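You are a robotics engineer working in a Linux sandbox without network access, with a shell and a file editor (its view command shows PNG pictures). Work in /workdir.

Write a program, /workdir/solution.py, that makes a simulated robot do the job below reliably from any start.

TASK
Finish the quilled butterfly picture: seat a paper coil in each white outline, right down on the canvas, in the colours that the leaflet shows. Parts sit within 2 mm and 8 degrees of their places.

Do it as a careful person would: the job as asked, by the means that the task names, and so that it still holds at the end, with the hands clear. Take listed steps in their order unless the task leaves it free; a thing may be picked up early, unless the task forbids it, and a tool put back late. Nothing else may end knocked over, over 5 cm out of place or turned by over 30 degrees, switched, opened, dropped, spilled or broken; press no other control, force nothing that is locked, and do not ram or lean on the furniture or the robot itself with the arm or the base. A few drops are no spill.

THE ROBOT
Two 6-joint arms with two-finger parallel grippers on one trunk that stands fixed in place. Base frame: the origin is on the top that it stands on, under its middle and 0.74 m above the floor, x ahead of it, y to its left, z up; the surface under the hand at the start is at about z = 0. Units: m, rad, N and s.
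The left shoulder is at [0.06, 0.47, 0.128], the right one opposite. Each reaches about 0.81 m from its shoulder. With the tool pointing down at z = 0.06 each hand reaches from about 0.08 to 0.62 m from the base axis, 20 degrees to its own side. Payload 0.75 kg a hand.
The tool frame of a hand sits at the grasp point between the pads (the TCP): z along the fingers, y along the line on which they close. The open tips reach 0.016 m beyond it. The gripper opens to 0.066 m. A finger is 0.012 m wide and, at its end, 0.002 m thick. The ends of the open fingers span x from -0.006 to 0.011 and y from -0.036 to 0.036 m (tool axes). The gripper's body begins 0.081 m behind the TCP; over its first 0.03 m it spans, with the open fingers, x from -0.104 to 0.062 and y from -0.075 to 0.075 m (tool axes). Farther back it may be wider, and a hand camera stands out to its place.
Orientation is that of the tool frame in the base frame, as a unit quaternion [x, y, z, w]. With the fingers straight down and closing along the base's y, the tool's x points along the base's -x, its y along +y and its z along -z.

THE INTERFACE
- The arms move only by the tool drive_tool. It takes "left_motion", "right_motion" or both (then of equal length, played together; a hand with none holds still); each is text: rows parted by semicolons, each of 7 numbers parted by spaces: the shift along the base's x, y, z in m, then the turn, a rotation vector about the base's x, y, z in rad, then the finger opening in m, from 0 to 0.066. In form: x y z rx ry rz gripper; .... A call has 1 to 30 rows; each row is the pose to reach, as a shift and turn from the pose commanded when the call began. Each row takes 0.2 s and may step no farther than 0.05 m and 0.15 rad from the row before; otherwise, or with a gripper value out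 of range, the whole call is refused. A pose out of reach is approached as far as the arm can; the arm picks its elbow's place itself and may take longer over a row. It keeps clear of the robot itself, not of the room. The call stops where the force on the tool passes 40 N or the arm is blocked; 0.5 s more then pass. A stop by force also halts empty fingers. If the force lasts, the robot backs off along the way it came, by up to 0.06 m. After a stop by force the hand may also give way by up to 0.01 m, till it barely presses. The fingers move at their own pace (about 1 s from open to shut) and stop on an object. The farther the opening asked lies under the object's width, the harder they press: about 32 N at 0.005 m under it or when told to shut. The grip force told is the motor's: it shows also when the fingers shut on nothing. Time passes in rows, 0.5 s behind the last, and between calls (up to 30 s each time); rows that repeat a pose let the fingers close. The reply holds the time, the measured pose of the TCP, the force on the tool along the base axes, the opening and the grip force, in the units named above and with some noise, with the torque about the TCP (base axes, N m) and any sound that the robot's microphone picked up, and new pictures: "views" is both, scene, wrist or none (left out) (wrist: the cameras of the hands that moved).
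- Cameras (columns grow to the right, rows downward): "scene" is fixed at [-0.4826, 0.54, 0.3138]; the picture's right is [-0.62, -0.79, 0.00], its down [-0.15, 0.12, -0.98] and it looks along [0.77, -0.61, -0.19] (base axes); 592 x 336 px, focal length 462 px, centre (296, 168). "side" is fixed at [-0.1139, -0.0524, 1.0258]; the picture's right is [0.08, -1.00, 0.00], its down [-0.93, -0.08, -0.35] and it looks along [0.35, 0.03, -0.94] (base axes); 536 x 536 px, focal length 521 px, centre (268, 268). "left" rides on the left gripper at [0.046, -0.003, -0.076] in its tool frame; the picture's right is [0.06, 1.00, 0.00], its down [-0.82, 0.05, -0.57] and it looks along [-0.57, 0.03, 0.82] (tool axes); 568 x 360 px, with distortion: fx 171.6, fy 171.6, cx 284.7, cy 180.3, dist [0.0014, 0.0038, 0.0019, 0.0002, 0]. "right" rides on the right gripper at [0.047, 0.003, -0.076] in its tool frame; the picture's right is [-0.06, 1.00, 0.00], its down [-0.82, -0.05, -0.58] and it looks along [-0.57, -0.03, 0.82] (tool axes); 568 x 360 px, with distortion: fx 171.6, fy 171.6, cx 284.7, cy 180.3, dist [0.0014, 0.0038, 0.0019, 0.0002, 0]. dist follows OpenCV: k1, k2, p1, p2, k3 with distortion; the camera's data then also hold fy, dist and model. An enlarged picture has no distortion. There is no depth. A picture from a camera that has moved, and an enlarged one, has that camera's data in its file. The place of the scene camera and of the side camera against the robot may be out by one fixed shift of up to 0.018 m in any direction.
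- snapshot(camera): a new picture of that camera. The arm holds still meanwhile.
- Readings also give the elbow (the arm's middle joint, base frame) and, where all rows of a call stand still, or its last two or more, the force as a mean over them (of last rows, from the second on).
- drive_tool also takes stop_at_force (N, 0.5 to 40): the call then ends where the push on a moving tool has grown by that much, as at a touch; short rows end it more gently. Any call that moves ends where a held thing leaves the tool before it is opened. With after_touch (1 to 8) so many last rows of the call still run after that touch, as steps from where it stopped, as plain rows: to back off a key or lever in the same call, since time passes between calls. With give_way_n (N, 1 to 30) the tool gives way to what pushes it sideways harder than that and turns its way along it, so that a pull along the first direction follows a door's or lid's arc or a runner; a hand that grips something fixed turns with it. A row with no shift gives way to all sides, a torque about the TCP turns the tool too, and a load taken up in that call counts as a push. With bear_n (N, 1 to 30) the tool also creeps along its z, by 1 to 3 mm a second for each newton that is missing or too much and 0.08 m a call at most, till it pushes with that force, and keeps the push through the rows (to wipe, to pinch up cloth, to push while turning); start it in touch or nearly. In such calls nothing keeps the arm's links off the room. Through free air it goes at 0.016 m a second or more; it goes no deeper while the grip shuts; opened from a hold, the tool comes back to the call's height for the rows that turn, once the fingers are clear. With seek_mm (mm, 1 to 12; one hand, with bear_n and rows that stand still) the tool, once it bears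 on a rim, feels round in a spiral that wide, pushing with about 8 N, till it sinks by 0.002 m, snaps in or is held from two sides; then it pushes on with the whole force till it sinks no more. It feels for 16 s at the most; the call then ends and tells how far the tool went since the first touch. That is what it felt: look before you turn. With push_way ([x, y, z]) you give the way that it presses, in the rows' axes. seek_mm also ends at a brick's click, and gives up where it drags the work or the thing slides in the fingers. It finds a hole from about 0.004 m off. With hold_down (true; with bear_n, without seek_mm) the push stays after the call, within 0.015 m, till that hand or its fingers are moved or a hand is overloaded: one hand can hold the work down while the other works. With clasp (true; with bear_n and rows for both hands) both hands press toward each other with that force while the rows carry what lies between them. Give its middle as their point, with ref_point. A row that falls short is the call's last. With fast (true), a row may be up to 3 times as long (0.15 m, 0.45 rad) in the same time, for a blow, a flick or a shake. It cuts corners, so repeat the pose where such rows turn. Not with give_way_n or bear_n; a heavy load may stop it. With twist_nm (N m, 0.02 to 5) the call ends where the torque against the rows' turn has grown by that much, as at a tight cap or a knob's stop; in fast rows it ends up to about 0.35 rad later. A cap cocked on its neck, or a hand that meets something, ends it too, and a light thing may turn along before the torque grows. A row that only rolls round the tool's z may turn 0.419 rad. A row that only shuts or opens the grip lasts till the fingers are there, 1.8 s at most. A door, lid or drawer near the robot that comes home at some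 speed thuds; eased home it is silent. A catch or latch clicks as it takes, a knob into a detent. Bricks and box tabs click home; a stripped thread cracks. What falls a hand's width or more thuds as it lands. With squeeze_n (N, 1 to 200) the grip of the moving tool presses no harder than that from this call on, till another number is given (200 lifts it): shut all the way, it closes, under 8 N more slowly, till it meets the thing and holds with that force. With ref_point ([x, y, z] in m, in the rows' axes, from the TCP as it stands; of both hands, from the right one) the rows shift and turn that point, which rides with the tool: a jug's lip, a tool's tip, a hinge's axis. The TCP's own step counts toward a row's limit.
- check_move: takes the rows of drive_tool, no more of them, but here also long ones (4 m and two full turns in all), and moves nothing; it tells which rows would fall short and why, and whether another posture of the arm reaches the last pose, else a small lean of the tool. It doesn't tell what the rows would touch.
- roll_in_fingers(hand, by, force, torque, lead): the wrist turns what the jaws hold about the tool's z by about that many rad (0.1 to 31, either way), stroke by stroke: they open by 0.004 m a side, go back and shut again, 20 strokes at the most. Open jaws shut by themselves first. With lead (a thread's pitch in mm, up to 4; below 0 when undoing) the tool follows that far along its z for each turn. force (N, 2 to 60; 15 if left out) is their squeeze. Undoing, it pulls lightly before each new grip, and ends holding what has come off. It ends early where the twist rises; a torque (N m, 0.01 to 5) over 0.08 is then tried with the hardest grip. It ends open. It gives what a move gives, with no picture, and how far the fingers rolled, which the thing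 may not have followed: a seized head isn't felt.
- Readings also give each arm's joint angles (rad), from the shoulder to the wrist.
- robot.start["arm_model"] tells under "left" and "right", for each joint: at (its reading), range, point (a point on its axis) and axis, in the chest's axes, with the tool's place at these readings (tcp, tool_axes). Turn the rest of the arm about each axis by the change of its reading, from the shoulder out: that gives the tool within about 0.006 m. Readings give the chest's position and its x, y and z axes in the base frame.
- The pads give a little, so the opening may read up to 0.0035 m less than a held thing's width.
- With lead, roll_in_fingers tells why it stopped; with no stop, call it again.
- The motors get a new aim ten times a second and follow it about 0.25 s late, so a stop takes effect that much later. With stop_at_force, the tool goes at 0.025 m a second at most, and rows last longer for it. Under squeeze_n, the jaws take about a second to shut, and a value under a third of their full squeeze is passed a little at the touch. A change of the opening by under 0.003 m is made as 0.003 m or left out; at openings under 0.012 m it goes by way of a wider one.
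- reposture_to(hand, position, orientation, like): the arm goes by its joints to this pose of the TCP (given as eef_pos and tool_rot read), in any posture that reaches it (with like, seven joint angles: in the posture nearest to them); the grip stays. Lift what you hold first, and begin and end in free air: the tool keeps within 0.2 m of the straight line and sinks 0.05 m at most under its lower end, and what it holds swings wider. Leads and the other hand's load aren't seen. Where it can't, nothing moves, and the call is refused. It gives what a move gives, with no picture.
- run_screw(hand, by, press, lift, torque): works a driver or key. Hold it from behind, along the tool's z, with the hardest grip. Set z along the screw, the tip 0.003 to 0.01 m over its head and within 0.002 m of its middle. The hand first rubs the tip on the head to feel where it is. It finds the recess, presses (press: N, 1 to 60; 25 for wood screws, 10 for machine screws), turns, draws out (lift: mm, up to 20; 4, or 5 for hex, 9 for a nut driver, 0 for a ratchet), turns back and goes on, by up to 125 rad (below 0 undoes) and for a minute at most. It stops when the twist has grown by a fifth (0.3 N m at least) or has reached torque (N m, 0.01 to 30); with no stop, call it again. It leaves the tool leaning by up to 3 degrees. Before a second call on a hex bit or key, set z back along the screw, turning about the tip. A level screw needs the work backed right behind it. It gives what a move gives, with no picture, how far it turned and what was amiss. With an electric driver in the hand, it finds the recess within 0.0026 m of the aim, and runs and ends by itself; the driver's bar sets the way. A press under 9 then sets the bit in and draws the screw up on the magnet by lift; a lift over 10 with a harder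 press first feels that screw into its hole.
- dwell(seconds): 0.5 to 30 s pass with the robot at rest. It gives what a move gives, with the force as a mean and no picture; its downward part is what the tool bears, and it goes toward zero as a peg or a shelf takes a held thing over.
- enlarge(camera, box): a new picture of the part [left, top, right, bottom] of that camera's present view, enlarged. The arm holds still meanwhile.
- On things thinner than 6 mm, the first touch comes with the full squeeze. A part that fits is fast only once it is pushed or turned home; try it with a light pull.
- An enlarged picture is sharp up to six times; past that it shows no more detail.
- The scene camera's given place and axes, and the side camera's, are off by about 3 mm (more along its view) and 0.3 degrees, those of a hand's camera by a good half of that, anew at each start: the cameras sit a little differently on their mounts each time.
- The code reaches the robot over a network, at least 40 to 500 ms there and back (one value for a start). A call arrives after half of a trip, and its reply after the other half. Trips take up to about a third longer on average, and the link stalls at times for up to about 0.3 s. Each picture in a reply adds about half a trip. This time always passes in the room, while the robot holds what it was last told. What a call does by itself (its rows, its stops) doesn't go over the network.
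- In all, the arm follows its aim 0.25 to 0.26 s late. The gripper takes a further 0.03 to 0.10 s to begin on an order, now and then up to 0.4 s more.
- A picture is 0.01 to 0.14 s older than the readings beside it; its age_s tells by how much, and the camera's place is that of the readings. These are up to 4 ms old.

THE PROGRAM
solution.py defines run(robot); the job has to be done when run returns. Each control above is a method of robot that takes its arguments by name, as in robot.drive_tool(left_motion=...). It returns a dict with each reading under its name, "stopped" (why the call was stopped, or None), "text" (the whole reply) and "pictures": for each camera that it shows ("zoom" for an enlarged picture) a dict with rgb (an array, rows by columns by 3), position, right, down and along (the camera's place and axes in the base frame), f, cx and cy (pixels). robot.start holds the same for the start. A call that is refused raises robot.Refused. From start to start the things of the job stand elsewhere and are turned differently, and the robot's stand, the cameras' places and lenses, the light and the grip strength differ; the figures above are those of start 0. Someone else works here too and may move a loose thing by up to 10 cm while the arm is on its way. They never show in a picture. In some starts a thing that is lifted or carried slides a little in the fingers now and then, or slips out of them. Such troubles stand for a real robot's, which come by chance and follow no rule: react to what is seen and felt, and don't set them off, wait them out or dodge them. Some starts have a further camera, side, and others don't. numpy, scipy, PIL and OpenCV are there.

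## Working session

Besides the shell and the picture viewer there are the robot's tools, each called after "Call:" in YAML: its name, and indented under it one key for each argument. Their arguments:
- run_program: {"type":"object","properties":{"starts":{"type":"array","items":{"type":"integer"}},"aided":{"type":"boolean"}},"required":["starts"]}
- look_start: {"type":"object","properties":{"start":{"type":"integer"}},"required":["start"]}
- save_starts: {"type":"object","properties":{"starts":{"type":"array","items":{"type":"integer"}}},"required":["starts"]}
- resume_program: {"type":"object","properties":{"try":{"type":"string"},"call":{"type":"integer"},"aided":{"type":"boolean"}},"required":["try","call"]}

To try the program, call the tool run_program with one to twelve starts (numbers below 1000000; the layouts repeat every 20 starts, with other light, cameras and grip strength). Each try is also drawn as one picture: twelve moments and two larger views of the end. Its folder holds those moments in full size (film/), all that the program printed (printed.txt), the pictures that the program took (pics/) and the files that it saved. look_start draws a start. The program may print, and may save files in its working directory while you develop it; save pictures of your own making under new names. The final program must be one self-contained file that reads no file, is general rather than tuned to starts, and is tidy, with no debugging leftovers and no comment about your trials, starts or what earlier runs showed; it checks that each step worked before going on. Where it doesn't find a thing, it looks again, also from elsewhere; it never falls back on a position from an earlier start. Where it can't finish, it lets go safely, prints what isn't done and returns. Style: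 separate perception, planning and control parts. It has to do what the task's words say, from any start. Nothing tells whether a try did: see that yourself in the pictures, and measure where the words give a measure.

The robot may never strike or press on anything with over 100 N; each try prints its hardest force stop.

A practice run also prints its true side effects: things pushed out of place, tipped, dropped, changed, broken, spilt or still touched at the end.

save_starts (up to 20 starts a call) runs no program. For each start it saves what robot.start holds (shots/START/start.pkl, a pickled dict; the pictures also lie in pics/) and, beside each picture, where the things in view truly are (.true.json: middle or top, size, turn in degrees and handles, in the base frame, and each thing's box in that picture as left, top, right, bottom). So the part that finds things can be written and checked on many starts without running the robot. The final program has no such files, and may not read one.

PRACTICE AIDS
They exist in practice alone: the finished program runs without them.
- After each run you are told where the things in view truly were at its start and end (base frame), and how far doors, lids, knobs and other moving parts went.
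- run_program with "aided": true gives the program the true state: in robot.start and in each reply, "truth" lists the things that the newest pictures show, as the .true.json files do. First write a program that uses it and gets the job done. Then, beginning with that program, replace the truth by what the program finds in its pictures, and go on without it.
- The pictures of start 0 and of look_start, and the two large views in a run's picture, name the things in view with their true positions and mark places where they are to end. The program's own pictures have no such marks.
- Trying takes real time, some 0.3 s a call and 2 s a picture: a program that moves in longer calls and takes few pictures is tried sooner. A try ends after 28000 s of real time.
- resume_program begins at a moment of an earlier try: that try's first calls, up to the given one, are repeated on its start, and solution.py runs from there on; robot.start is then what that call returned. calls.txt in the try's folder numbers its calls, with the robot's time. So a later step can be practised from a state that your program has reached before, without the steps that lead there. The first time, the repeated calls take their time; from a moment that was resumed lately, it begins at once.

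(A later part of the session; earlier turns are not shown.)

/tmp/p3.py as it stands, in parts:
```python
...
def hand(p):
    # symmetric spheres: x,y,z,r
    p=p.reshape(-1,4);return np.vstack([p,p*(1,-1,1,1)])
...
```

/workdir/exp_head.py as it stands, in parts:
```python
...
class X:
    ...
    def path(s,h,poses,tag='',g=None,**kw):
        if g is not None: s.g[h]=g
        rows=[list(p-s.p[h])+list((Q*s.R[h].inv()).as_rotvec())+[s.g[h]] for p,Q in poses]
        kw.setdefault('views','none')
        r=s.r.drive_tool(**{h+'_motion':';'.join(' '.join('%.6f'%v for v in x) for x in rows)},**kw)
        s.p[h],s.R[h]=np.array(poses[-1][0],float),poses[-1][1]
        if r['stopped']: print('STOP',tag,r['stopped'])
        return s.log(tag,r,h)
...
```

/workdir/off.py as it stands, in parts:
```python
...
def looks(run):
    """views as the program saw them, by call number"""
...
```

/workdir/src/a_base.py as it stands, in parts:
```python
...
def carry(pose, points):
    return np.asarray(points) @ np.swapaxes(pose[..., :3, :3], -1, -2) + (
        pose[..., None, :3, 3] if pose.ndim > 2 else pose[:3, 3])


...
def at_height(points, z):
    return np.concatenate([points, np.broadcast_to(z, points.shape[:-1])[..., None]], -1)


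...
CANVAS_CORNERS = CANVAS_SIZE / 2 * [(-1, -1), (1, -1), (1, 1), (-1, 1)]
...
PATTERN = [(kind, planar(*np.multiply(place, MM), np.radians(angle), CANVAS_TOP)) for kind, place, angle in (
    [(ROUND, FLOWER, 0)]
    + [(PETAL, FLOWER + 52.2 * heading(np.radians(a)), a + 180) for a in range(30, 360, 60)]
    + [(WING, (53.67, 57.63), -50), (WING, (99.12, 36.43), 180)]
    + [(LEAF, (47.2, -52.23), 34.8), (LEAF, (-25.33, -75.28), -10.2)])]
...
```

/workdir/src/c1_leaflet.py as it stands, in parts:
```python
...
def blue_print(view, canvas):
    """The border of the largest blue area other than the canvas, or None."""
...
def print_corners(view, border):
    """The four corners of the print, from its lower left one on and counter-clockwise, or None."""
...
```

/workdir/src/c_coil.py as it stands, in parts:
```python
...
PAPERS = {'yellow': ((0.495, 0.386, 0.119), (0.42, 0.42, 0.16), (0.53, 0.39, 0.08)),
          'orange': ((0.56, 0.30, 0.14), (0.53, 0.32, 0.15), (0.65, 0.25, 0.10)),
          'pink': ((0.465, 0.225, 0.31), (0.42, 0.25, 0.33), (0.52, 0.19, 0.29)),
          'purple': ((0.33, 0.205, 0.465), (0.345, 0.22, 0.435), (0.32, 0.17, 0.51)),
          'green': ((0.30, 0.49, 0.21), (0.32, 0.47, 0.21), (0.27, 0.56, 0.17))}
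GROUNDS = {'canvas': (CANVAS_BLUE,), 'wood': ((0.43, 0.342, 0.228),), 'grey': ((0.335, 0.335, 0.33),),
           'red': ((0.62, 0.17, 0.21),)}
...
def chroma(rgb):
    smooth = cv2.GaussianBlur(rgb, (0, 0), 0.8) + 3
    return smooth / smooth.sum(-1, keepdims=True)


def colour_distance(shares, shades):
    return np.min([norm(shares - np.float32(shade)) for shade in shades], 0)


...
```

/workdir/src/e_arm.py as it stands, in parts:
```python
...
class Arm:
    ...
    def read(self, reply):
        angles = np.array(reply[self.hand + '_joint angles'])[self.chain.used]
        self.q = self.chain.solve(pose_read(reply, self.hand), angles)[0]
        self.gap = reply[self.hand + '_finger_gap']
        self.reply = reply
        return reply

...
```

View /workdir/v/col.png

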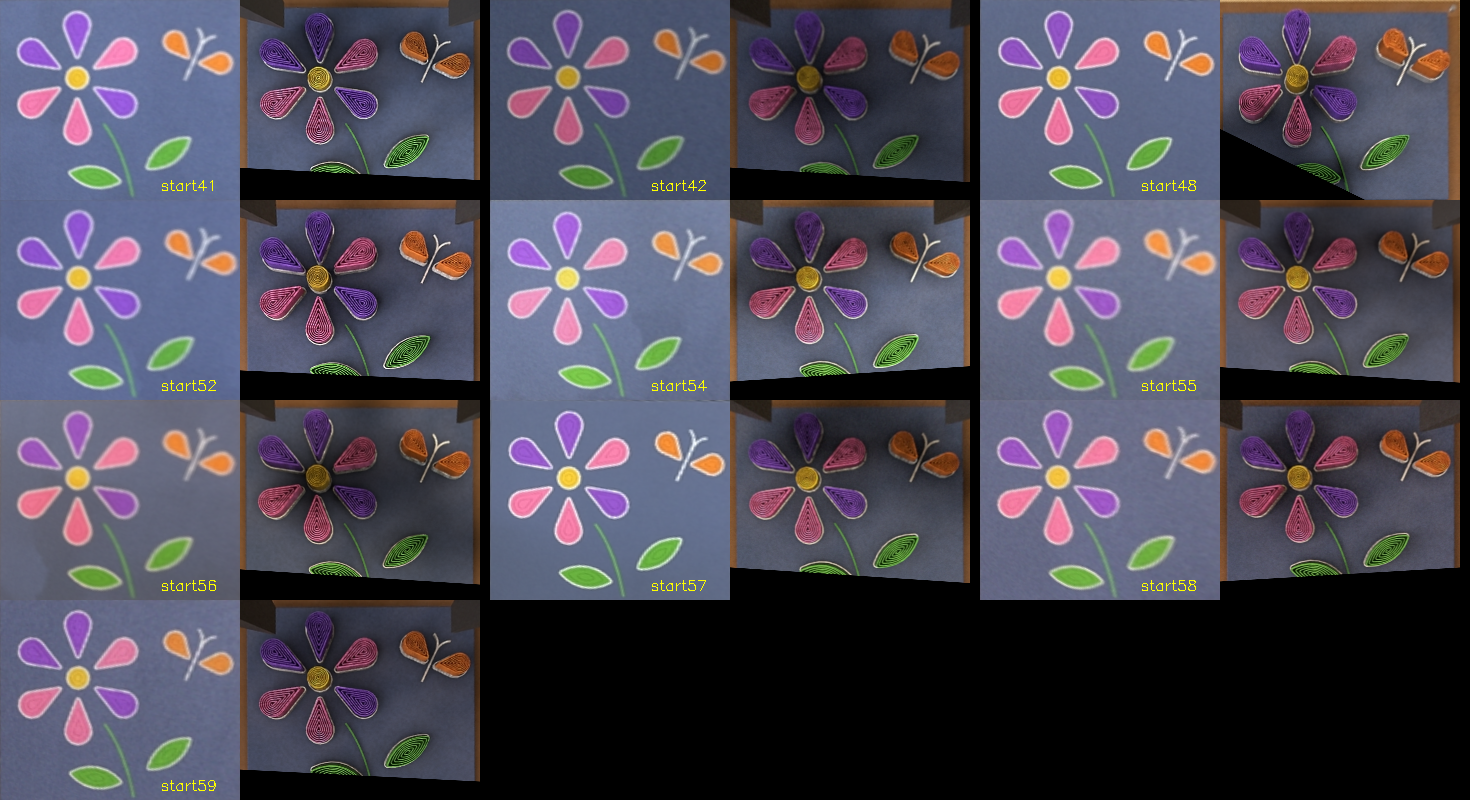

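Call:
run_program:
  starts: [1005,2007,3011,4009,5001,6019,7000,8014,9006,10013,11015,12012]

```text
start 1005: the program ran to its end; ended at 526 s after 360 calls; force stops 0; side effects: none; picture: runs/036_start1005/film.png
truly, at the start (base frame, m): round coil middle [0.236, 0.127, 0.008], turned 171.0 degrees; petal coil middle [0.332, 0.318, 0.008], turned 31.0 degrees; petal coil middle [0.14, 0.307, 0.008], turned -27.0 degrees; petal coil middle [0.038, -0.211, 0.008], turned -137.0 degrees; petal coil middle [0.009, 0.123, 0.008], turned -85.0 degrees; petal coil middle [0.11, -0.345, 0.008], turned -129.0 degrees; petal coil middle [0.314, 0.15, 0.008], turned 93.0 degrees; leaf coil middle [0.36, -0.219, 0.008], turned -73.0 degrees; leaf coil middle [0.258, -0.349, 0.008], turned 49.0 degrees; wing coil middle [0.149, -0.201, 0.008], turned 148.0 degrees; wing coil middle [0.177, -0.404, 0.008], turned 60.0 degrees; leaflet middle [0.528, -0.051, 0.133], turned -81.0 degrees; outlined canvas middle [0.18, -0.03, 0.011], turned -90.0 degrees; dye tub middle [0.61, 0.27, 0.027], turned -105.0 degrees; quilling class sign middle [0.58, 0.42, 0.036], turned -74.0 degrees; ribbon reel middle [0.6, -0.39, 0.011], turned -90.0 degrees
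truly, at the end (base frame, m): round coil middle [0.201, 0.012, 0.025], turned 81.0 degrees; petal coil middle [0.223, -0.024, 0.025], turned -60.0 degrees; petal coil middle [0.223, 0.049, 0.025], turned 60.0 degrees; petal coil middle [0.18, -0.024, 0.025], turned -120.0 degrees; petal coil middle [0.181, 0.049, 0.025], turned 120.0 degrees; petal coil middle [0.159, 0.013, 0.025], turned -179.0 degrees; petal coil middle [0.244, 0.012, 0.025], turned 0.0 degrees; leaf coil middle [0.128, -0.076, 0.025], turned 125.0 degrees; leaf coil middle [0.104, -0.004, 0.025], turned 80.0 degrees; wing coil middle [0.232, -0.086, 0.025], turned 40.0 degrees; wing coil middle [0.216, -0.122, 0.025], turned -90.0 degrees; quilling class sign middle [0.58, 0.42, 0.036], turned -74.0 degrees; varnish tub middle [0.58, -0.49, 0.04], turned -90.0 degrees; ribbon reel middle [0.525, -0.59, 0.011], turned -90.0 degrees; dye tub middle [0.535, 0.605, 0.027], turned -60.0 degrees; dye tub middle [0.575, 0.55, 0.027], turned -100.0 degrees
# | 49 r0 -0.9 | 69 p1 -0.2 | 88 p2 -0.1 | 107 p3 -0.2 | 126 w7 -0.9 | 148 l9 1.6 1.4 | 176 p> | 195 p4 0.1 | 215 l10 0.5 | 235 w> | 253 w8 -0.3 | 273 p> | 290 p5 0.1 | 309 p> | 327 p6 0.0 | 347 || 360 calls

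start 2007: the program ran to its end; ended at 650 s after 373 calls; force stops 0; side effects: none; picture: runs/036_start2007/film.png
truly, at the start (base frame, m): round coil middle [0.208, 0.171, 0.008], turned -116.0 degrees; petal coil middle [0.443, 0.219, 0.008], turned 178.0 degrees; petal coil middle [0.344, 0.304, 0.008], turned -172.0 degrees; petal coil middle [0.017, -0.2, 0.008], turned 117.0 degrees; petal coil middle [0.322, 0.164, 0.008], turned 1.0 degrees; petal coil middle [0.257, -0.436, 0.008], turned -18.0 degrees; petal coil middle [0.348, 0.243, 0.008], turned -13.0 degrees; leaf coil middle [0.292, -0.228, 0.008], turned 149.0 degrees; leaf coil middle [0.228, -0.322, 0.008], turned 0.0 degrees; wing coil middle [0.213, -0.253, 0.008], turned -69.0 degrees; wing coil middle [0.025, -0.327, 0.008], turned 22.0 degrees; leaflet middle [0.55, -0.111, 0.133], turned -101.0 degrees; outlined canvas middle [0.23, -0.03, 0.011], turned -90.0 degrees; dye tub middle [0.66, 0.27, 0.027], turned -105.0 degrees
truly, at the end (base frame, m): round coil middle [0.253, 0.012, 0.025], turned 155.0 degrees; petal coil middle [0.274, -0.024, 0.025], turned -60.0 degrees; petal coil middle [0.274, 0.048, 0.025], turned 60.0 degrees; petal coil middle [0.232, -0.024, 0.025], turned -120.0 degrees; petal coil middle [0.232, 0.048, 0.025], turned 120.0 degrees; petal coil middle [0.21, 0.013, 0.025], turned -179.0 degrees; petal coil middle [0.294, 0.011, 0.025], turned 0.0 degrees; leaf coil middle [0.156, -0.006, 0.025], turned 80.0 degrees; leaf coil middle [0.178, -0.077, 0.025], turned 125.0 degrees; wing coil middle [0.283, -0.087, 0.025], turned 40.0 degrees; wing coil middle [0.266, -0.123, 0.025], turned -90.0 degrees; varnish tub middle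 [0.63, -0.49, 0.04], turned -90.0 degrees; quilling class sign middle [0.63, 0.42, 0.036], turned -74.0 degrees; ribbon reel middle [0.575, -0.59, 0.011], turned -90.0 degrees; dye tub middle [0.585, 0.605, 0.027], turned -60.0 degrees; dye tub middle [0.625, 0.55, 0.027], turned -100.0 degrees
# | 49 r0 -1.6 | 69 p1 3.1 1.0 | 97 p2 -0.4 | 116 p4 0.0 | 137 p3 3.1 -0.1 | 165 l9 -0.7 | 189 w7 -0.4 | 209 p5 -0.1 | 230 l> | 248 l10 r -0.5 | 273 w> | 294 w8 4.1 -0.1 c | 322 p> | 339 p6 -0.4 | 360 c c || 373 calls

start 3011: the program ran to its end; ended at 467 s after 329 calls; force stops 0; side effects: none; picture: runs/036_start3011/film.png
truly, at the start (base frame, m): round coil middle [0.088, 0.223, 0.008], turned 60.0 degrees; petal coil middle [0.312, 0.272, 0.008], turned 178.0 degrees; petal coil middle [0.231, 0.281, 0.008], turned -147.0 degrees; petal coil middle [-0.018, -0.164, 0.008], turned 13.0 degrees; petal coil middle [0.028, 0.195, 0.008], turned -92.0 degrees; petal coil middle [0.125, -0.292, 0.008], turned -19.0 degrees; petal coil middle [0.296, 0.215, 0.008], turned 70.0 degrees; leaf coil middle [0.357, -0.158, 0.008], turned 173.0 degrees; leaf coil middle [0.293, -0.249, 0.008], turned 155.0 degrees; wing coil middle [0.178, -0.211, 0.008], turned 4.0 degrees; wing coil middle [0.227, -0.439, 0.008], turned 123.0 degrees; outlined canvas middle [0.18, -0.03, 0.011], turned -90.0 degrees; leaflet middle [0.506, -0.089, 0.133], turned -92.0 degrees; dye tub middle [0.61, 0.27, 0.027], turned -105.0 degrees; quilling class sign middle [0.58, 0.42, 0.036], turned -74.0 degrees
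truly, at the end (base frame, m): round coil middle [0.201, 0.013, 0.025], turned -31.0 degrees; petal coil middle [0.18, 0.048, 0.025], turned 120.0 degrees; petal coil middle [0.243, 0.011, 0.025], turned 0.0 degrees; petal coil middle [0.18, -0.025, 0.025], turned -120.0 degrees; petal coil middle [0.16, 0.012, 0.025], turned -179.0 degrees; petal coil middle [0.223, -0.024, 0.025], turned -60.0 degrees; petal coil middle [0.222, 0.048, 0.025], turned 60.0 degrees; leaf coil middle [0.128, -0.077, 0.025], turned -54.0 degrees; leaf coil middle [0.104, -0.004, 0.025], turned 79.0 degrees; wing coil middle [0.233, -0.087, 0.025], turned 40.0 degrees; wing coil middle [0.216, -0.123, 0.025], turned -90.0 degrees; varnish tub middle [0.58, -0.49, 0.04], turned -90.0 degrees; ribbon reel middle [0.525, -0.59, 0.011], turned -90.0 degrees; quilling class sign middle [0.58, 0.42, 0.036], turned -74.0 degrees; dye tub middle [0.535, 0.605, 0.027], turned -60.0 degrees; ribbon reel middle [0.6, -0.39, 0.011], turned -90.0 degrees
# | 47 r0 -0.8 | 67 p4 0.1 | 86 p2 0.0 | 106 p3 -0.5 | 125 w7 -0.5 | 147 p1 0.4 | 168 l9 4.6 1.1 | 199 w8 -0.9 | 219 p> | 237 p5 0.0 | 256 l10 c 0.0 c | 276 p> | 294 p6 -0.0 | 313 || 329 calls

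start 4009: the program ran to its end; ended at 622 s after 394 calls; force stops 0; side effects: none; picture: runs/036_start4009/film.png
truly, at the start (base frame, m): round coil middle [0.128, 0.158, 0.008], turned -100.0 degrees; petal coil middle [0.376, 0.282, 0.008], turned 135.0 degrees; petal coil middle [0.307, 0.253, 0.008], turned 33.0 degrees; petal coil middle [0.184, -0.227, 0.008], turned 108.0 degrees; petal coil middle [0.236, 0.264, 0.008], turned -71.0 degrees; petal coil middle [0.222, -0.391, 0.008], turned 73.0 degrees; petal coil middle [0.346, 0.178, 0.008], turned 82.0 degrees; leaf coil middle [0.403, -0.191, 0.008], turned -137.0 degrees; leaf coil middle [0.317, -0.36, 0.008], turned 76.0 degrees; wing coil middle [0.346, -0.264, 0.008], turned 89.0 degrees; wing coil middle [0.003, -0.133, 0.008], turned 8.0 degrees; outlined canvas middle [0.23, -0.03, 0.011], turned -90.0 degrees; leaflet middle [0.575, -0.043, 0.133], turned -96.0 degrees
truly, at the end (base frame, m): round coil middle [0.252, 0.012, 0.025], turned 170.0 degrees; petal coil middle [0.231, 0.048, 0.025], turned 120.0 degrees; petal coil middle [0.273, 0.048, 0.025], turned 60.0 degrees; petal coil middle [0.232, -0.025, 0.025], turned -120.0 degrees; petal coil middle [0.273, -0.024, 0.025], turned -60.0 degrees; petal coil middle [0.21, 0.012, 0.025], turned -179.0 degrees; petal coil middle [0.294, 0.011, 0.025], turned 0.0 degrees; leaf coil middle [0.156, -0.006, 0.025], turned -100.0 degrees; leaf coil middle [0.178, -0.077, 0.025], turned -55.0 degrees; wing coil middle [0.284, -0.087, 0.025], turned 40.0 degrees; wing coil middle [0.267, -0.123, 0.025], turned -90.0 degrees; quilling class sign middle [0.63, 0.42, 0.036], turned -74.0 degrees; dye tub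 middle [0.585, 0.605, 0.027], turned -60.0 degrees; ribbon reel middle [0.575, -0.59, 0.011], turned -90.0 degrees; varnish tub middle [0.63, -0.49, 0.04], turned -90.0 degrees; ribbon reel middle [0.56, -0.66, 0.011], turned -90.0 degrees
# CUT 291 None ["left hand out of reach, approached as far as the arm can: row 3 (row 3: the arm would meet the robot's body; short by 0.004 m and 0.0 rad)"]
# | 47 r0 -1.3 | 67 p4 -0.3 | 86 p2 0.3 | 105 p1 0.4 | 124 p3 -1.1 | 143 w7 -0.1 | 164 l9 -0.2 | 184 p5 -0.2 | 203 p6 5.2 0.2 | 231 l> | 248 l10 r 2.2 4.3 4.4 FAIL | 303 w> | 323 w8 -0.9 | 342 l> | 360 l10 -0.2 | 380 || 394 calls

start 5001: the program ran to its end; ended at 538 s after 337 calls; force stops 0; side effects: none; picture: runs/036_start5001/film.png
truly, at the start (base frame, m): round coil middle [0.26, 0.214, 0.008], turned -163.0 degrees; petal coil middle [0.43, 0.324, 0.008], turned 156.0 degrees; petal coil middle [0.271, 0.338, 0.008], turned 109.0 degrees; petal coil middle [0.107, -0.221, 0.008], turned 42.0 degrees; petal coil middle [0.152, 0.255, 0.008], turned -93.0 degrees; petal coil middle [0.228, -0.362, 0.008], turned 21.0 degrees; petal coil middle [0.376, 0.204, 0.008], turned -134.0 degrees; leaf coil middle [0.245, -0.239, 0.008], turned -147.0 degrees; leaf coil middle [0.288, -0.362, 0.008], turned 85.0 degrees; wing coil middle [0.328, -0.207, 0.008], turned -174.0 degrees; wing coil middle [0.013, -0.241, 0.008], turned 10.0 degrees; leaflet middle [0.543, -0.092, 0.133], turned -87.0 degrees; outlined canvas middle [0.23, -0.03, 0.011], turned -90.0 degrees
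truly, at the end (base frame, m): round coil middle [0.251, 0.012, 0.025], turned 106.0 degrees; petal coil middle [0.21, 0.012, 0.025], turned -179.0 degrees; petal coil middle [0.272, 0.049, 0.025], turned 60.0 degrees; petal coil middle [0.293, 0.012, 0.025], turned 0.0 degrees; petal coil middle [0.231, 0.048, 0.025], turned 120.0 degrees; petal coil middle [0.273, -0.024, 0.025], turned -60.0 degrees; petal coil middle [0.231, -0.025, 0.025], turned -119.0 degrees; leaf coil middle [0.178, -0.077, 0.025], turned 125.0 degrees; leaf coil middle [0.154, -0.005, 0.025], turned 80.0 degrees; wing coil middle [0.282, -0.086, 0.025], turned 40.0 degrees; wing coil middle [0.266, -0.123, 0.025], turned -90.0 degrees; varnish tub middle [0.63, -0.49, 0.04], turned -90.0 degrees; ribbon reel middle [0.575, -0.59, 0.011], turned -90.0 degrees; quilling class sign middle [0.63, 0.42, 0.036], turned -74.0 degrees; dye tub middle [0.585, 0.605, 0.027], turned -60.0 degrees; ribbon reel middle [0.65, -0.39, 0.011], turned -90.0 degrees
# | 47 r0 -3.9 | 67 p5 0.1 | 86 p6 -0.3 | 105 p3 -0.3 | 125 p1 LOST s | 129 l9 -0.8 | 149 w7 -0.5 | 171 p1 -0.1 | 190 p4 0.0 | 211 p2 4.5 -0.4 | 239 l> | 256 l10 c c 1.1 c | 276 w> | 294 w8 3.3 -0.9 | 322 || 337 calls

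start 6019: the program ran to its end; ended at 450 s after 321 calls; force stops 0; side effects: none; picture: runs/036_start6019/film.png
truly, at the start (base frame, m): round coil middle [0.182, 0.151, 0.008], turned 102.0 degrees; petal coil middle [0.343, 0.345, 0.008], turned -54.0 degrees; petal coil middle [0.154, 0.25, 0.008], turned -95.0 degrees; petal coil middle [0.049, -0.148, 0.008], turned -37.0 degrees; petal coil middle [0.316, 0.275, 0.008], turned -60.0 degrees; petal coil middle [0.251, -0.316, 0.008], turned 108.0 degrees; petal coil middle [0.4, 0.069, 0.008], turned -23.0 degrees; leaf coil middle [0.352, -0.262, 0.008], turned 60.0 degrees; leaf coil middle [0.497, -0.264, 0.008], turned 33.0 degrees; wing coil middle [0.289, -0.239, 0.008], turned -23.0 degrees; wing coil middle [0.07, -0.3, 0.008], turned 103.0 degrees; outlined canvas middle [0.23, -0.03, 0.011], turned -90.0 degrees; leaflet middle [0.567, -0.005, 0.133], turned -89.0 degrees; dye tub middle [0.66, 0.27, 0.027], turned -105.0 degrees; quilling class sign middle [0.63, 0.42, 0.036], turned -74.0 degrees
truly, at the end (base frame, m): round coil middle [0.253, 0.012, 0.025], turned 13.0 degrees; petal coil middle [0.273, -0.025, 0.025], turned -60.0 degrees; petal coil middle [0.274, 0.048, 0.025], turned 60.0 degrees; petal coil middle [0.232, -0.025, 0.025], turned -120.0 degrees; petal coil middle [0.211, 0.012, 0.025], turned -180.0 degrees; petal coil middle [0.232, 0.048, 0.025], turned 120.0 degrees; petal coil middle [0.295, 0.011, 0.025], turned 0.0 degrees; leaf coil middle [0.179, -0.077, 0.025], turned -55.0 degrees; leaf coil middle [0.155, -0.005, 0.025], turned 80.0 degrees; wing coil middle [0.284, -0.087, 0.025], turned 40.0 degrees; wing coil middle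 [0.267, -0.123, 0.025], turned -90.0 degrees; ribbon reel middle [0.575, -0.59, 0.011], turned -90.0 degrees; varnish tub middle [0.63, -0.49, 0.04], turned -90.0 degrees; quilling class sign middle [0.63, 0.42, 0.036], turned -74.0 degrees; dye tub middle [0.585, 0.605, 0.027], turned -60.0 degrees; dye tub middle [0.625, 0.55, 0.027], turned -100.0 degrees
# | 47 r0 -1.2 | 67 p1 -0.6 | 86 p5 -0.0 | 106 p3 -0.5 | 128 l9 -0.6 | 150 w7 -0.3 | 169 p4 0.3 | 188 p2 -0.3 | 209 p6 -0.3 | 231 l> | 249 l10 c c -0.3 c | 270 w> | 289 w8 0.3 | 308 || 321 calls

start 7000: the program ran to its end; ended at 420 s after 306 calls; force stops 0; side effects: none; picture: runs/036_start7000/film.png
truly, at the start (base frame, m): round coil middle [0.237, 0.167, 0.008], turned 118.0 degrees; petal coil middle [0.256, 0.286, 0.008], turned 100.0 degrees; petal coil middle [0.184, 0.288, 0.008], turned -119.0 degrees; petal coil middle [0.047, -0.233, 0.008], turned -14.0 degrees; petal coil middle [0.186, 0.165, 0.008], turned 78.0 degrees; petal coil middle [0.206, -0.303, 0.008], turned 108.0 degrees; petal coil middle [0.246, 0.226, 0.008], turned 13.0 degrees; leaf coil middle [0.321, -0.228, 0.008], turned 139.0 degrees; leaf coil middle [0.421, -0.365, 0.008], turned -98.0 degrees; wing coil middle [0.148, -0.245, 0.008], turned 134.0 degrees; wing coil middle [0.135, -0.35, 0.008], turned 63.0 degrees; outlined canvas middle [0.23, -0.03, 0.011], turned -90.0 degrees; leaflet middle [0.531, -0.031, 0.133], turned -86.0 degrees; dye tub middle [0.66, 0.27, 0.027], turned -105.0 degrees
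truly, at the end (base frame, m): round coil middle [0.252, 0.012, 0.025], turned 28.0 degrees; petal coil middle [0.273, -0.024, 0.025], turned -60.0 degrees; petal coil middle [0.273, 0.049, 0.025], turned 60.0 degrees; petal coil middle [0.232, -0.023, 0.025], turned -120.0 degrees; petal coil middle [0.232, 0.049, 0.025], turned 120.0 degrees; petal coil middle [0.211, 0.013, 0.025], turned -180.0 degrees; petal coil middle [0.294, 0.012, 0.025], turned 0.0 degrees; leaf coil middle [0.155, -0.005, 0.025], turned 80.0 degrees; leaf coil middle [0.178, -0.076, 0.025], turned 125.0 degrees; wing coil middle [0.266, -0.122, 0.025], turned -90.0 degrees; wing coil middle [0.283, -0.086, 0.025], turned 40.0 degrees; ribbon reel middle [0.575, -0.59, 0.011], turned -90.0 degrees; varnish tub middle [0.63, -0.49, 0.04], turned -90.0 degrees; quilling class sign middle [0.63, 0.42, 0.036], turned -74.0 degrees; dye tub middle [0.585, 0.605, 0.027], turned -60.0 degrees; dye tub middle [0.625, 0.55, 0.027], turned -100.0 degrees
# | 49 r0 -1.3 | 69 p1 0.5 | 90 p2 -0.2 | 109 p4 0.0 | 128 p3 -0.8 | 149 l9 3.1 -0.9 | 179 p5 0.6 | 198 w8 -0.3 | 218 w7 -0.8 | 237 p6 -0.5 | 258 l> | 275 l10 c 0.6 | 295 || 306 calls

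start 8014: the program ran to its end; ended at 440 s after 331 calls; force stops 0; side effects: none; picture: runs/036_start8014/film.png
truly, at the start (base frame, m): round coil middle [0.228, 0.205, 0.008], turned 93.0 degrees; petal coil middle [0.372, 0.381, 0.008], turned -46.0 degrees; petal coil middle [0.206, 0.4, 0.008], turned -6.0 degrees; petal coil middle [0.128, -0.179, 0.008], turned 157.0 degrees; petal coil middle [0.007, 0.23, 0.008], turned -38.0 degrees; petal coil middle [0.254, -0.207, 0.008], turned -57.0 degrees; petal coil middle [0.285, 0.264, 0.008], turned -21.0 degrees; leaf coil middle [0.36, -0.241, 0.008], turned -84.0 degrees; leaf coil middle [0.517, -0.276, 0.008], turned 176.0 degrees; wing coil middle [0.343, -0.162, 0.008], turned 77.0 degrees; wing coil middle [0.089, -0.244, 0.008], turned 113.0 degrees; outlined canvas middle [0.28, 0.02, 0.011], turned -90.0 degrees; leaflet middle [0.562, 0.036, 0.133], turned -87.0 degrees
truly, at the end (base frame, m): round coil middle [0.302, 0.062, 0.025], turned 3.0 degrees; petal coil middle [0.26, 0.062, 0.025], turned -180.0 degrees; petal coil middle [0.344, 0.062, 0.025], turned 0.0 degrees; petal coil middle [0.28, 0.026, 0.025], turned -120.0 degrees; petal coil middle [0.281, 0.098, 0.025], turned 120.0 degrees; petal coil middle [0.322, 0.026, 0.025], turned -60.0 degrees; petal coil middle [0.323, 0.098, 0.025], turned 60.0 degrees; leaf coil middle [0.228, -0.027, 0.025], turned 125.0 degrees; leaf coil middle [0.204, 0.045, 0.025], turned 80.0 degrees; wing coil middle [0.333, -0.037, 0.025], turned 40.0 degrees; wing coil middle [0.315, -0.073, 0.025], turned -90.0 degrees; ribbon reel middle [0.625, -0.54, 0.011], turned -90.0 degrees; ribbon reel middle [0.61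, -0.61, 0.011], turned -90.0 degrees; varnish tub middle [0.68, -0.44, 0.04], turned -90.0 degrees; quilling class sign middle [0.68, 0.47, 0.036], turned -74.0 degrees; outlined canvas middle [0.28, 0.02, 0.011], turned -90.0 degrees
# | 49 r0 -1.1 | 69 p5 0.1 | 90 p2 -0.3 | 109 p3 0.0 | 128 l9 -0.4 | 149 w7 -0.8 | 169 p1 -0.3 | 188 l10 -0.7 | 207 p6 7.5 1.8 4.2 4.6 -0.0 | 258 w8 -0.7 | 279 p> | 298 p4 -0.1 c | 318 || 331 calls

start 9006: the program ran to its end; ended at 525 s after 350 calls; force stops 0; side effects: none; picture: runs/036_start9006/film.png
truly, at the start (base frame, m): round coil middle [0.191, 0.278, 0.008], turned -173.0 degrees; petal coil middle [0.485, 0.422, 0.008], turned 67.0 degrees; petal coil middle [0.346, 0.401, 0.008], turned -44.0 degrees; petal coil middle [0.182, -0.126, 0.008], turned 154.0 degrees; petal coil middle [0.114, 0.257, 0.008], turned 78.0 degrees; petal coil middle [0.331, -0.192, 0.008], turned -58.0 degrees; petal coil middle [0.518, 0.309, 0.008], turned -28.0 degrees; leaf coil middle [0.517, -0.008, 0.008], turned -72.0 degrees; leaf coil middle [0.432, -0.137, 0.008], turned -171.0 degrees; wing coil middle [0.299, -0.101, 0.008], turned -162.0 degrees; wing coil middle [0.171, -0.275, 0.008], turned 9.0 degrees; outlined canvas middle [0.33, 0.07, 0.011], turned -90.0 degrees; leaflet middle [0.674, -0.029, 0.133], turned -84.0 degrees
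truly, at the end (base frame, m): round coil middle [0.351, 0.112, 0.025], turned 99.0 degrees; petal coil middle [0.373, 0.075, 0.025], turned -60.0 degrees; petal coil middle [0.394, 0.112, 0.025], turned 1.0 degrees; petal coil middle [0.33, 0.076, 0.025], turned -120.0 degrees; petal coil middle [0.331, 0.149, 0.025], turned 121.0 degrees; petal coil middle [0.31, 0.112, 0.025], turned -179.0 degrees; petal coil middle [0.373, 0.148, 0.025], turned 60.0 degrees; leaf coil middle [0.255, 0.096, 0.025], turned 80.0 degrees; leaf coil middle [0.277, 0.024, 0.025], turned 125.0 degrees; wing coil middle [0.365, -0.022, 0.025], turned -90.0 degrees; wing coil middle [0.383, 0.013, 0.025], turned 40.0 degrees; outlined canvas middle [0.33, 0.07, 0.011], turned -90.0 degrees; ribbon reel middle [0.675, -0.49, 0.011], turned -90.0 degrees
# | 47 r0 1.9 -1.2 | 75 p1 0.3 | 96 p2 0.1 | 118 p3 0.3 | 139 l9 2.1 -0.5 | 167 w8 0.1 | 186 p4 -0.2 | 206 w7 1.6 -0.6 | 234 l10 r -0.5 | 261 p> | 281 p5 0.1 | 301 p> | 320 p6 -0.4 | 339 || 350 calls

start 10013: the program ran to its end; ended at 421 s after 302 calls; force stops 0; side effects: none; picture: runs/036_start10013/film.png
truly, at the start (base frame, m): round coil middle [0.355, 0.303, 0.008], turned -79.0 degrees; petal coil middle [0.584, 0.322, 0.008], turned 41.0 degrees; petal coil middle [0.43, 0.341, 0.008], turned 103.0 degrees; petal coil middle [0.157, -0.008, 0.008], turned 2.0 degrees; petal coil middle [0.115, 0.211, 0.008], turned 150.0 degrees; petal coil middle [0.344, -0.294, 0.008], turned -168.0 degrees; petal coil middle [0.498, 0.157, 0.008], turned 6.0 degrees; leaf coil middle [0.42, -0.13, 0.008], turned 125.0 degrees; leaf coil middle [0.468, -0.221, 0.008], turned -35.0 degrees; wing coil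 middle [0.348, -0.156, 0.008], turned 79.0 degrees; wing coil middle [0.263, -0.246, 0.008], turned -103.0 degrees; outlined canvas middle [0.33, 0.07, 0.011], turned -90.0 degrees; leaflet middle [0.66, 0.015, 0.133], turned -94.0 degrees; dye tub middle [0.76, 0.37, 0.027], turned -105.0 degrees; quilling class sign middle [0.73, 0.52, 0.036], turned -74.0 degrees
truly, at the end (base frame, m): round coil middle [0.352, 0.112, 0.025], turned -168.0 degrees; petal coil middle [0.331, 0.148, 0.025], turned 120.0 degrees; petal coil middle [0.394, 0.112, 0.025], turned 1.0 degrees; petal coil middle [0.33, 0.075, 0.025], turned -120.0 degrees; petal coil middle [0.31, 0.112, 0.025], turned 180.0 degrees; petal coil middle [0.372, 0.076, 0.025], turned -60.0 degrees; petal coil middle [0.373, 0.148, 0.025], turned 60.0 degrees; leaf coil middle [0.277, 0.024, 0.025], turned -55.0 degrees; leaf coil middle [0.255, 0.095, 0.025], turned -100.0 degrees; wing coil middle [0.366, -0.022, 0.025], turned -90.0 degrees; wing coil middle [0.382, 0.013, 0.025], turned 40.0 degrees; outlined canvas middle [0.33, 0.07, 0.011], turned -90.0 degrees; ribbon reel middle [0.675, -0.49, 0.011], turned -90.0 degrees
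# | 47 r0 -1.1 | 67 p2 -0.5 | 86 p3 0.2 | 105 l9 -0.4 | 128 w8 -0.3 | 148 p4 -0.2 | 169 p5 0.2 | 188 p6 5.5 0.1 | 218 w7 1.8 -0.4 | 247 l10 -0.2 | 266 p1 c 0.2 | 288 c || 302 calls

start 11015: the program ran to its end; ended at 483 s after 317 calls; force stops 0; side effects: none; picture: runs/036_start11015/film.png
truly, at the start (base frame, m): round coil middle [0.262, 0.132, 0.008], turned 88.0 degrees; petal coil middle [0.359, 0.216, 0.008], turned 16.0 degrees; petal coil middle [0.24, 0.261, 0.008], turned -176.0 degrees; petal coil middle [0.115, -0.171, 0.008], turned -72.0 degrees; petal coil middle [0.115, 0.143, 0.008], turned -91.0 degrees; petal coil middle [0.241, -0.365, 0.008], turned 23.0 degrees; petal coil middle [0.387, 0.136, 0.008], turned 11.0 degrees; leaf coil middle [0.443, -0.248, 0.008], turned 38.0 degrees; leaf coil middle [0.465, -0.357, 0.008], turned -57.0 degrees; wing coil middle [0.214, -0.268, 0.008], turned 172.0 degrees; wing coil middle [0.023, -0.249, 0.008], turned 105.0 degrees; outlined canvas middle [0.28, -0.08, 0.011], turned -90.0 degrees; leaflet middle [0.627, -0.107, 0.133], turned -85.0 degrees; dye tub middle [0.71, 0.22, 0.027], turned -105.0 degrees
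truly, at the end (base frame, m): round coil middle [0.303, -0.038, 0.025], turned -46.0 degrees; petal coil middle [0.281, -0.002, 0.025], turned 120.0 degrees; petal coil middle [0.345, -0.038, 0.025], turned 0.0 degrees; petal coil middle [0.281, -0.074, 0.025], turned -119.0 degrees; petal coil middle [0.324, -0.074, 0.025], turned -60.0 degrees; petal coil middle [0.261, -0.038, 0.025], turned 180.0 degrees; petal coil middle [0.324, -0.001, 0.025], turned 60.0 degrees; leaf coil middle [0.229, -0.127, 0.025], turned -55.0 degrees; leaf coil middle [0.205, -0.056, 0.025], turned -100.0 degrees; wing coil middle [0.333, -0.137, 0.025], turned 40.0 degrees; wing coil middle [0.317, -0.173, 0.025], turned -90.0 degrees; outlined canvas middle [0.28, -0.08, 0.011], turned -90.0 degrees; quilling class sign middle [0.68, 0.37, 0.036], turned -74.0 degrees; dye tub middle [0.675, 0.5, 0.027], turned -100.0 degrees
# | 49 r0 -1.0 | 70 p4 -0.1 | 89 p3 -0.2 | 108 l9 0.0 | 129 l10 -0.7 | 149 w7 -0.1 | 169 p5 0.2 | 189 p6 -0.4 | 208 p2 6.5 3.7 -0.1 | 245 p> | 264 p1 0.1 | 284 w8 c c -0.1 c | 304 || 317 calls

start 12012: the program ran to its end; ended at 494 s after 305 calls; force stops 0; side effects: none; picture: runs/036_start12012/film.png
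truly, at the start (base frame, m): round coil middle [0.285, 0.228, 0.008], turned 153.0 degrees; petal coil middle [0.359, 0.287, 0.008], turned 142.0 degrees; petal coil middle [0.308, 0.36, 0.008], turned -84.0 degrees; petal coil middle [0.059, -0.073, 0.008], turned 124.0 degrees; petal coil middle [0.246, 0.284, 0.008], turned 33.0 degrees; petal coil middle [0.194, -0.355, 0.008], turned -41.0 degrees; petal coil middle [0.344, 0.202, 0.008], turned -92.0 degrees; leaf coil middle [0.351, -0.283, 0.008], turned -7.0 degrees; leaf coil middle [0.406, -0.369, 0.008], turned -172.0 degrees; wing coil middle [0.232, -0.254, 0.008], turned 74.0 degrees; wing coil middle [0.175, -0.222, 0.008], turned -17.0 degrees; outlined canvas middle [0.28, 0.02, 0.011], turned -90.0 degrees; leaflet middle [0.565, 0.051, 0.133], turned -83.0 degrees; dye tub middle [0.71, 0.32, 0.027], turned -105.0 degrees; quilling class sign middle [0.68, 0.47, 0.036], turned -74.0 degrees
truly, at the end (base frame, m): round coil middle [0.302, 0.063, 0.025], turned 62.0 degrees; petal coil middle [0.281, 0.099, 0.025], turned 120.0 degrees; petal coil middle [0.324, 0.099, 0.025], turned 60.0 degrees; petal coil middle [0.281, 0.026, 0.025], turned -120.0 degrees; petal coil middle [0.26, 0.062, 0.025], turned -180.0 degrees; petal coil middle [0.323, 0.026, 0.025], turned -60.0 degrees; petal coil middle [0.345, 0.062, 0.025], turned 0.0 degrees; leaf coil middle [0.206, 0.046, 0.025], turned -100.0 degrees; leaf coil middle [0.228, -0.027, 0.025], turned 125.0 degrees; wing coil middle [0.333, -0.036, 0.025], turned 40.0 degrees; wing coil middle [0.316, -0.072, 0.025], turned -90.0 degrees; ribbon reel middle [0.625, -0.54, 0.011], turned -90.0 degrees; ribbon reel middle [0.61, -0.61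, 0.011], turned -90.0 degrees; varnish tub middle [0.68, -0.44, 0.04], turned -90.0 degrees; quilling class sign middle [0.68, 0.47, 0.036], turned -74.0 degrees; outlined canvas middle [0.28, 0.02, 0.011], turned -90.0 degrees
# | 51 r0 -1.1 | 71 p4 -0.8 | 90 p2 -0.3 | 112 p5 -0.1 | 132 p3 -0.2 | 152 l9 -0.3 | 173 w7 -0.1 | 193 w8 -0.3 c | 213 l10 -0.8 | 232 p1 -0.4 | 252 p> | 270 p6 0.2 | 290 c || 305 calls
```

```bash
cd /workdir && cat > /tmp/lm.py <<'E'
exec(open('/workdir/off.py').read())
store={}
for run in sorted(os.path.basename(p) for p in glob.glob('runs/03[0-9]_*') if os.path.exists(p+'/log.pkl')):
    L,cal,V=looks(run)
    lvs=[v for v in V.values() if v.width==0.9];lv=lvs[-1];c=print_corners(lv,blue_print(lv,lv.canvas))
    if c is None: print(run,'none');continue
    store[run]=[(v.picture,cal.gains[v.hand],v.rgb,v.camera,v.fingers,v.canvas) for v in lvs]
    H=cv2.getPerspectiveTransform(c,np.float32([(0,200),(240,200),(240,0),(0,0)]))
    a=cv2.warpPerspective(chroma(lv.rgb),H,(240,200));m=np.zeros((200,240),bool);m[4:-4,4:-4]=1;m[10:-10,10:-10]=0
    d=(a[...,2]-a[...,0])[m];g=(a[...,1]-a[...,0])[m]
    hom = cv2.getPerspectiveTransform(np.float32(CANVAS_CORNERS), c);sh=chroma(lv.rgb);worst=(0,'');mar=(1,'')
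    for kind,pose in PATTERN:
        px=cv2.perspectiveTransform(carry(pose, at_height(0.3 * kind.body.points, 0.0))[None, :, :2],hom).astype(np.float32)
        s=np.median(cv2.remap(sh,px[...,0],px[...,1],1)[0],0);ds=sorted((float(colour_distance(s,x)),n) for n,x in {**PAPERS,**GROUNDS}.items())
        worst=max(worst,ds[0]);mar=min(mar,(ds[1][0]-ds[0][0],ds[0][1]+'/'+ds[1][1]))
    print(run,len(lvs),lv.hand[0],'b-r %.3f %.3f %.3f g-r %.3f %.3f'%(*np.percentile(d,(5,25,75)),*np.percentile(g,(5,25))),'dist %.3f %s'%worst,'margin %.3f %s'%mar)
E
python3 /tmp/lm.py | sort -k5 -n | awk 'NR<=14 || $3>1 || $2>1'; python3 /tmp/lm.py | sort -k12 -n -r | head -4;  sed -n 1,22p runs/036_start5001/trace.txt | cut -c1-140
```

```text
034_start53 1 l b-r 0.089 0.110 0.117 g-r 0.025 0.029 dist 0.042 green margin 0.064 orange/yellow
035_start55 2 l b-r 0.093 0.116 0.123 g-r 0.025 0.030 dist 0.042 yellow margin 0.041 orange/yellow
036_start1005 2 l b-r 0.097 0.116 0.122 g-r 0.026 0.028 dist 0.043 yellow margin 0.049 orange/yellow
035_start52 3 l b-r 0.101 0.121 0.125 g-r 0.028 0.032 dist 0.020 green margin 0.076 orange/yellow
035_start58 2 l b-r 0.102 0.118 0.124 g-r 0.028 0.032 dist 0.039 yellow margin 0.055 orange/yellow
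034_start46 1 l b-r 0.103 0.109 0.116 g-r 0.027 0.029 dist 0.030 orange margin 0.053 orange/yellow
030_start25 2 l b-r 0.104 0.124 0.128 g-r 0.027 0.030 dist 0.028 green margin 0.066 orange/yellow
033_start38 2 l b-r 0.104 0.114 0.122 g-r 0.028 0.032 dist 0.025 yellow margin 0.069 orange/yellow
036_start9006 1 l b-r 0.104 0.114 0.120 g-r 0.025 0.029 dist 0.029 green margin 0.066 orange/yellow
032_start34 2 l b-r 0.106 0.115 0.121 g-r 0.027 0.030 dist 0.035 yellow margin 0.067 orange/yellow
033_start1 1 l b-r 0.109 0.116 0.129 g-r 0.027 0.030 dist 0.027 yellow margin 0.067 orange/yellow
035_start59 2 l b-r 0.109 0.118 0.125 g-r 0.025 0.029 dist 0.038 yellow margin 0.043 orange/yellow
033_start2 2 l b-r 0.110 0.132 0.136 g-r 0.031 0.034 dist 0.028 pink margin 0.064 orange/yellow
032_start37 1 l b-r 0.111 0.120 0.125 g-r 0.028 0.031 dist 0.040 yellow margin 0.065 orange/yellow
035_start42 2 l b-r 0.112 0.124 0.131 g-r 0.028 0.032 dist 0.034 green margin 0.066 orange/yellow
031_start33 1 l b-r 0.113 0.121 0.126 g-r 0.028 0.030 dist 0.049 orange margin 0.023 orange/yellow
032_start35 1 l b-r 0.113 0.127 0.133 g-r 0.029 0.033 dist 0.027 green margin 0.075 orange/yellow
036_start8014 2 l b-r 0.113 0.120 0.126 g-r 0.026 0.030 dist 0.027 orange margin 0.060 orange/yellow
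034_start40 2 l b-r 0.114 0.121 0.129 g-r 0.026 0.030 dist 0.027 pink margin 0.053 orange/yellow
031_start32 3 l b-r 0.115 0.121 0.126 g-r 0.029 0.031 dist 0.026 orange margin 0.061 orange/yellow
034_start49 1 l b-r 0.115 0.128 0.137 g-r 0.026 0.030 dist 0.028 green margin 0.064 orange/yellow
033_start39 1 l b-r 0.117 0.123 0.127 g-r 0.029 0.030 dist 0.042 yellow margin 0.032 orange/yellow
032_start36 3 l b-r 0.118 0.129 0.134 g-r 0.029 0.032 dist 0.045 orange margin 0.035 orange/yellow
036_start11015 2 l b-r 0.118 0.129 0.133 g-r 0.030 0.032 dist 0.055 orange margin 0.021 orange/yellow
036_start4009 1 l b-r 0.119 0.124 0.129 g-r 0.027 0.029 dist 0.029 yellow margin 0.059 orange/yellow
034_start47 1 l b-r 0.120 0.131 0.137 g-r 0.029 0.031 dist 0.030 orange margin 0.058 orange/yellow
030_start31 1 l b-r 0.121 0.127 0.132 g-r 0.030 0.033 dist 0.032 green margin 0.058 orange/yellow
034_start51 1 l b-r 0.121 0.128 0.137 g-r 0.031 0.034 dist 0.028 green margin 0.056 orange/yellow
035_start56 2 l b-r 0.121 0.136 0.146 g-r 0.033 0.035 dist 0.041 yellow margin 0.051 orange/yellow
035_start41 1 l b-r 0.122 0.129 0.136 g-r 0.030 0.033 dist 0.025 pink margin 0.064 orange/yellow
036_start3011 1 l b-r 0.122 0.132 0.138 g-r 0.031 0.033 dist 0.031 yellow margin 0.049 orange/yellow
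034_start44 2 l b-r 0.123 0.133 0.136 g-r 0.033 0.035 dist 0.027 pink margin 0.062 orange/yellow
034_start45 4 r b-r 0.123 0.127 0.130 g-r 0.029 0.031 dist 0.028 yellow margin 0.046 orange/yellow
035_start48 1 l b-r 0.123 0.129 0.136 g-r 0.031 0.033 dist 0.027 green margin 0.059 orange/yellow
036_start2007 2 l b-r 0.123 0.128 0.134 g-r 0.032 0.033 dist 0.028 orange margin 0.058 orange/yellow
036_start7000 2 l b-r 0.123 0.137 0.141 g-r 0.032 0.035 dist 0.028 green margin 0.066 orange/yellow
033_start28 1 l b-r 0.125 0.131 0.136 g-r 0.033 0.035 dist 0.030 yellow margin 0.069 orange/yellow
034_start43 1 l b-r 0.126 0.133 0.137 g-r 0.033 0.035 dist 0.036 orange margin 0.038 orange/yellow
035_start54 2 l b-r 0.126 0.132 0.139 g-r 0.032 0.034 dist 0.036 orange margin 0.035 yellow/wood
035_start57 1 l b-r 0.126 0.130 0.136 g-r 0.031 0.033 dist 0.029 pink margin 0.060 orange/yellow
036_start12012 3 l b-r 0.126 0.134 0.139 g-r 0.032 0.036 dist 0.039 yellow margin 0.046 orange/yellow
036_start10013 1 l b-r 0.127 0.133 0.138 g-r 0.031 0.033 dist 0.033 green margin 0.055 orange/yellow
036_start6019 1 l b-r 0.127 0.132 0.137 g-r 0.030 0.033 dist 0.025 green margin 0.070 orange/yellow
036_start5001 1 l b-r 0.129 0.135 0.140 g-r 0.032 0.035 dist 0.022 orange margin 0.068 orange/yellow
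034_start50 2 l b-r 0.136 0.148 0.160 g-r 0.036 0.038 dist 0.033 pink margin 0.057 orange/yellow
036_start11015 2 l b-r 0.118 0.129 0.133 g-r 0.030 0.032 dist 0.055 orange margin 0.021 orange/yellow
031_start33 1 l b-r 0.113 0.121 0.126 g-r 0.028 0.030 dist 0.049 orange margin 0.023 orange/yellow
032_start36 3 l b-r 0.118 0.129 0.134 g-r 0.029 0.032 dist 0.045 orange margin 0.035 orange/yellow
036_start1005 2 l b-r 0.097 0.116 0.122 g-r 0.026 0.028 dist 0.043 yellow margin 0.049 orange/yellow
===== 47 left round yellow cost 0.00 0 [256.58 210.68  -0.21   0.     0.    -0.  ] [  1.    0.   24.5   0.  180.    0. ]
    50 spiral 0.92 [-1.78  1.32  0.62 -0.03  0.15 -0.  ]
    52 spiral 0.88 [ 0.22 -0.97  0.28 -0.15 -0.02  0.  ]
    stage [  0.1   -0.66 -16.52  -0.04   0.26  -0.23]
    down [-0.13  0.05  0.08 -0.11  0.34 -0.36]
    grip 0.0203 18.9
    56 spiral 0.83 [-0.7   0.37  0.07 -0.18  0.14 -0.  ]
    56 spiral 0.83 False
  -- 57 [0. 0.]
    59 spiral 0.80 [ 0.02  1.23 -0.64  0.06 -0.34  0.  ]
    59 spiral 0.80 False
    exact (33, 1.0) [ 0.1  -1.85 -3.39 -0.41  0.19 -0.  ]
    canvas (175, 1.0) [-0.52 -0.06 -0.47  0.08  0.04  0.16]
    61 spiral 0.87 [-0.04  0.61  1.14  0.23 -0.08 -0.  ]
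    exact (33, 1.0) [ 0.   -0.76 -1.51 -0.19  0.19  0.  ]
    canvas (147, 0.99) [ 0.38 -0.18  1.21 -0.04  0.03 -0.08]
    hover [ -0.33  -0.51 -14.23   0.01  -0.09   0.03] tips 13.3
    lower [ 0.57  0.19  8.14 -0.08  0.    0.  ] [0.9, -1.0, 2.8]
    lower [-0.11 -0.15 -1.38  0.03 -0.06  0.16] [1.8, -2.1, 4.1]
    64 spiral 0.87 [ 0.1  -0.61 -1.09  0.09 -0.17  0.  ]
    64 contact [ 1.27 -0.03 -3.98  0.01 -0.16  0.16] foot -3.9
    canvas (220, 1.0) [-0.55  0.04 -1.13  0.06 -0.    0.05]
```

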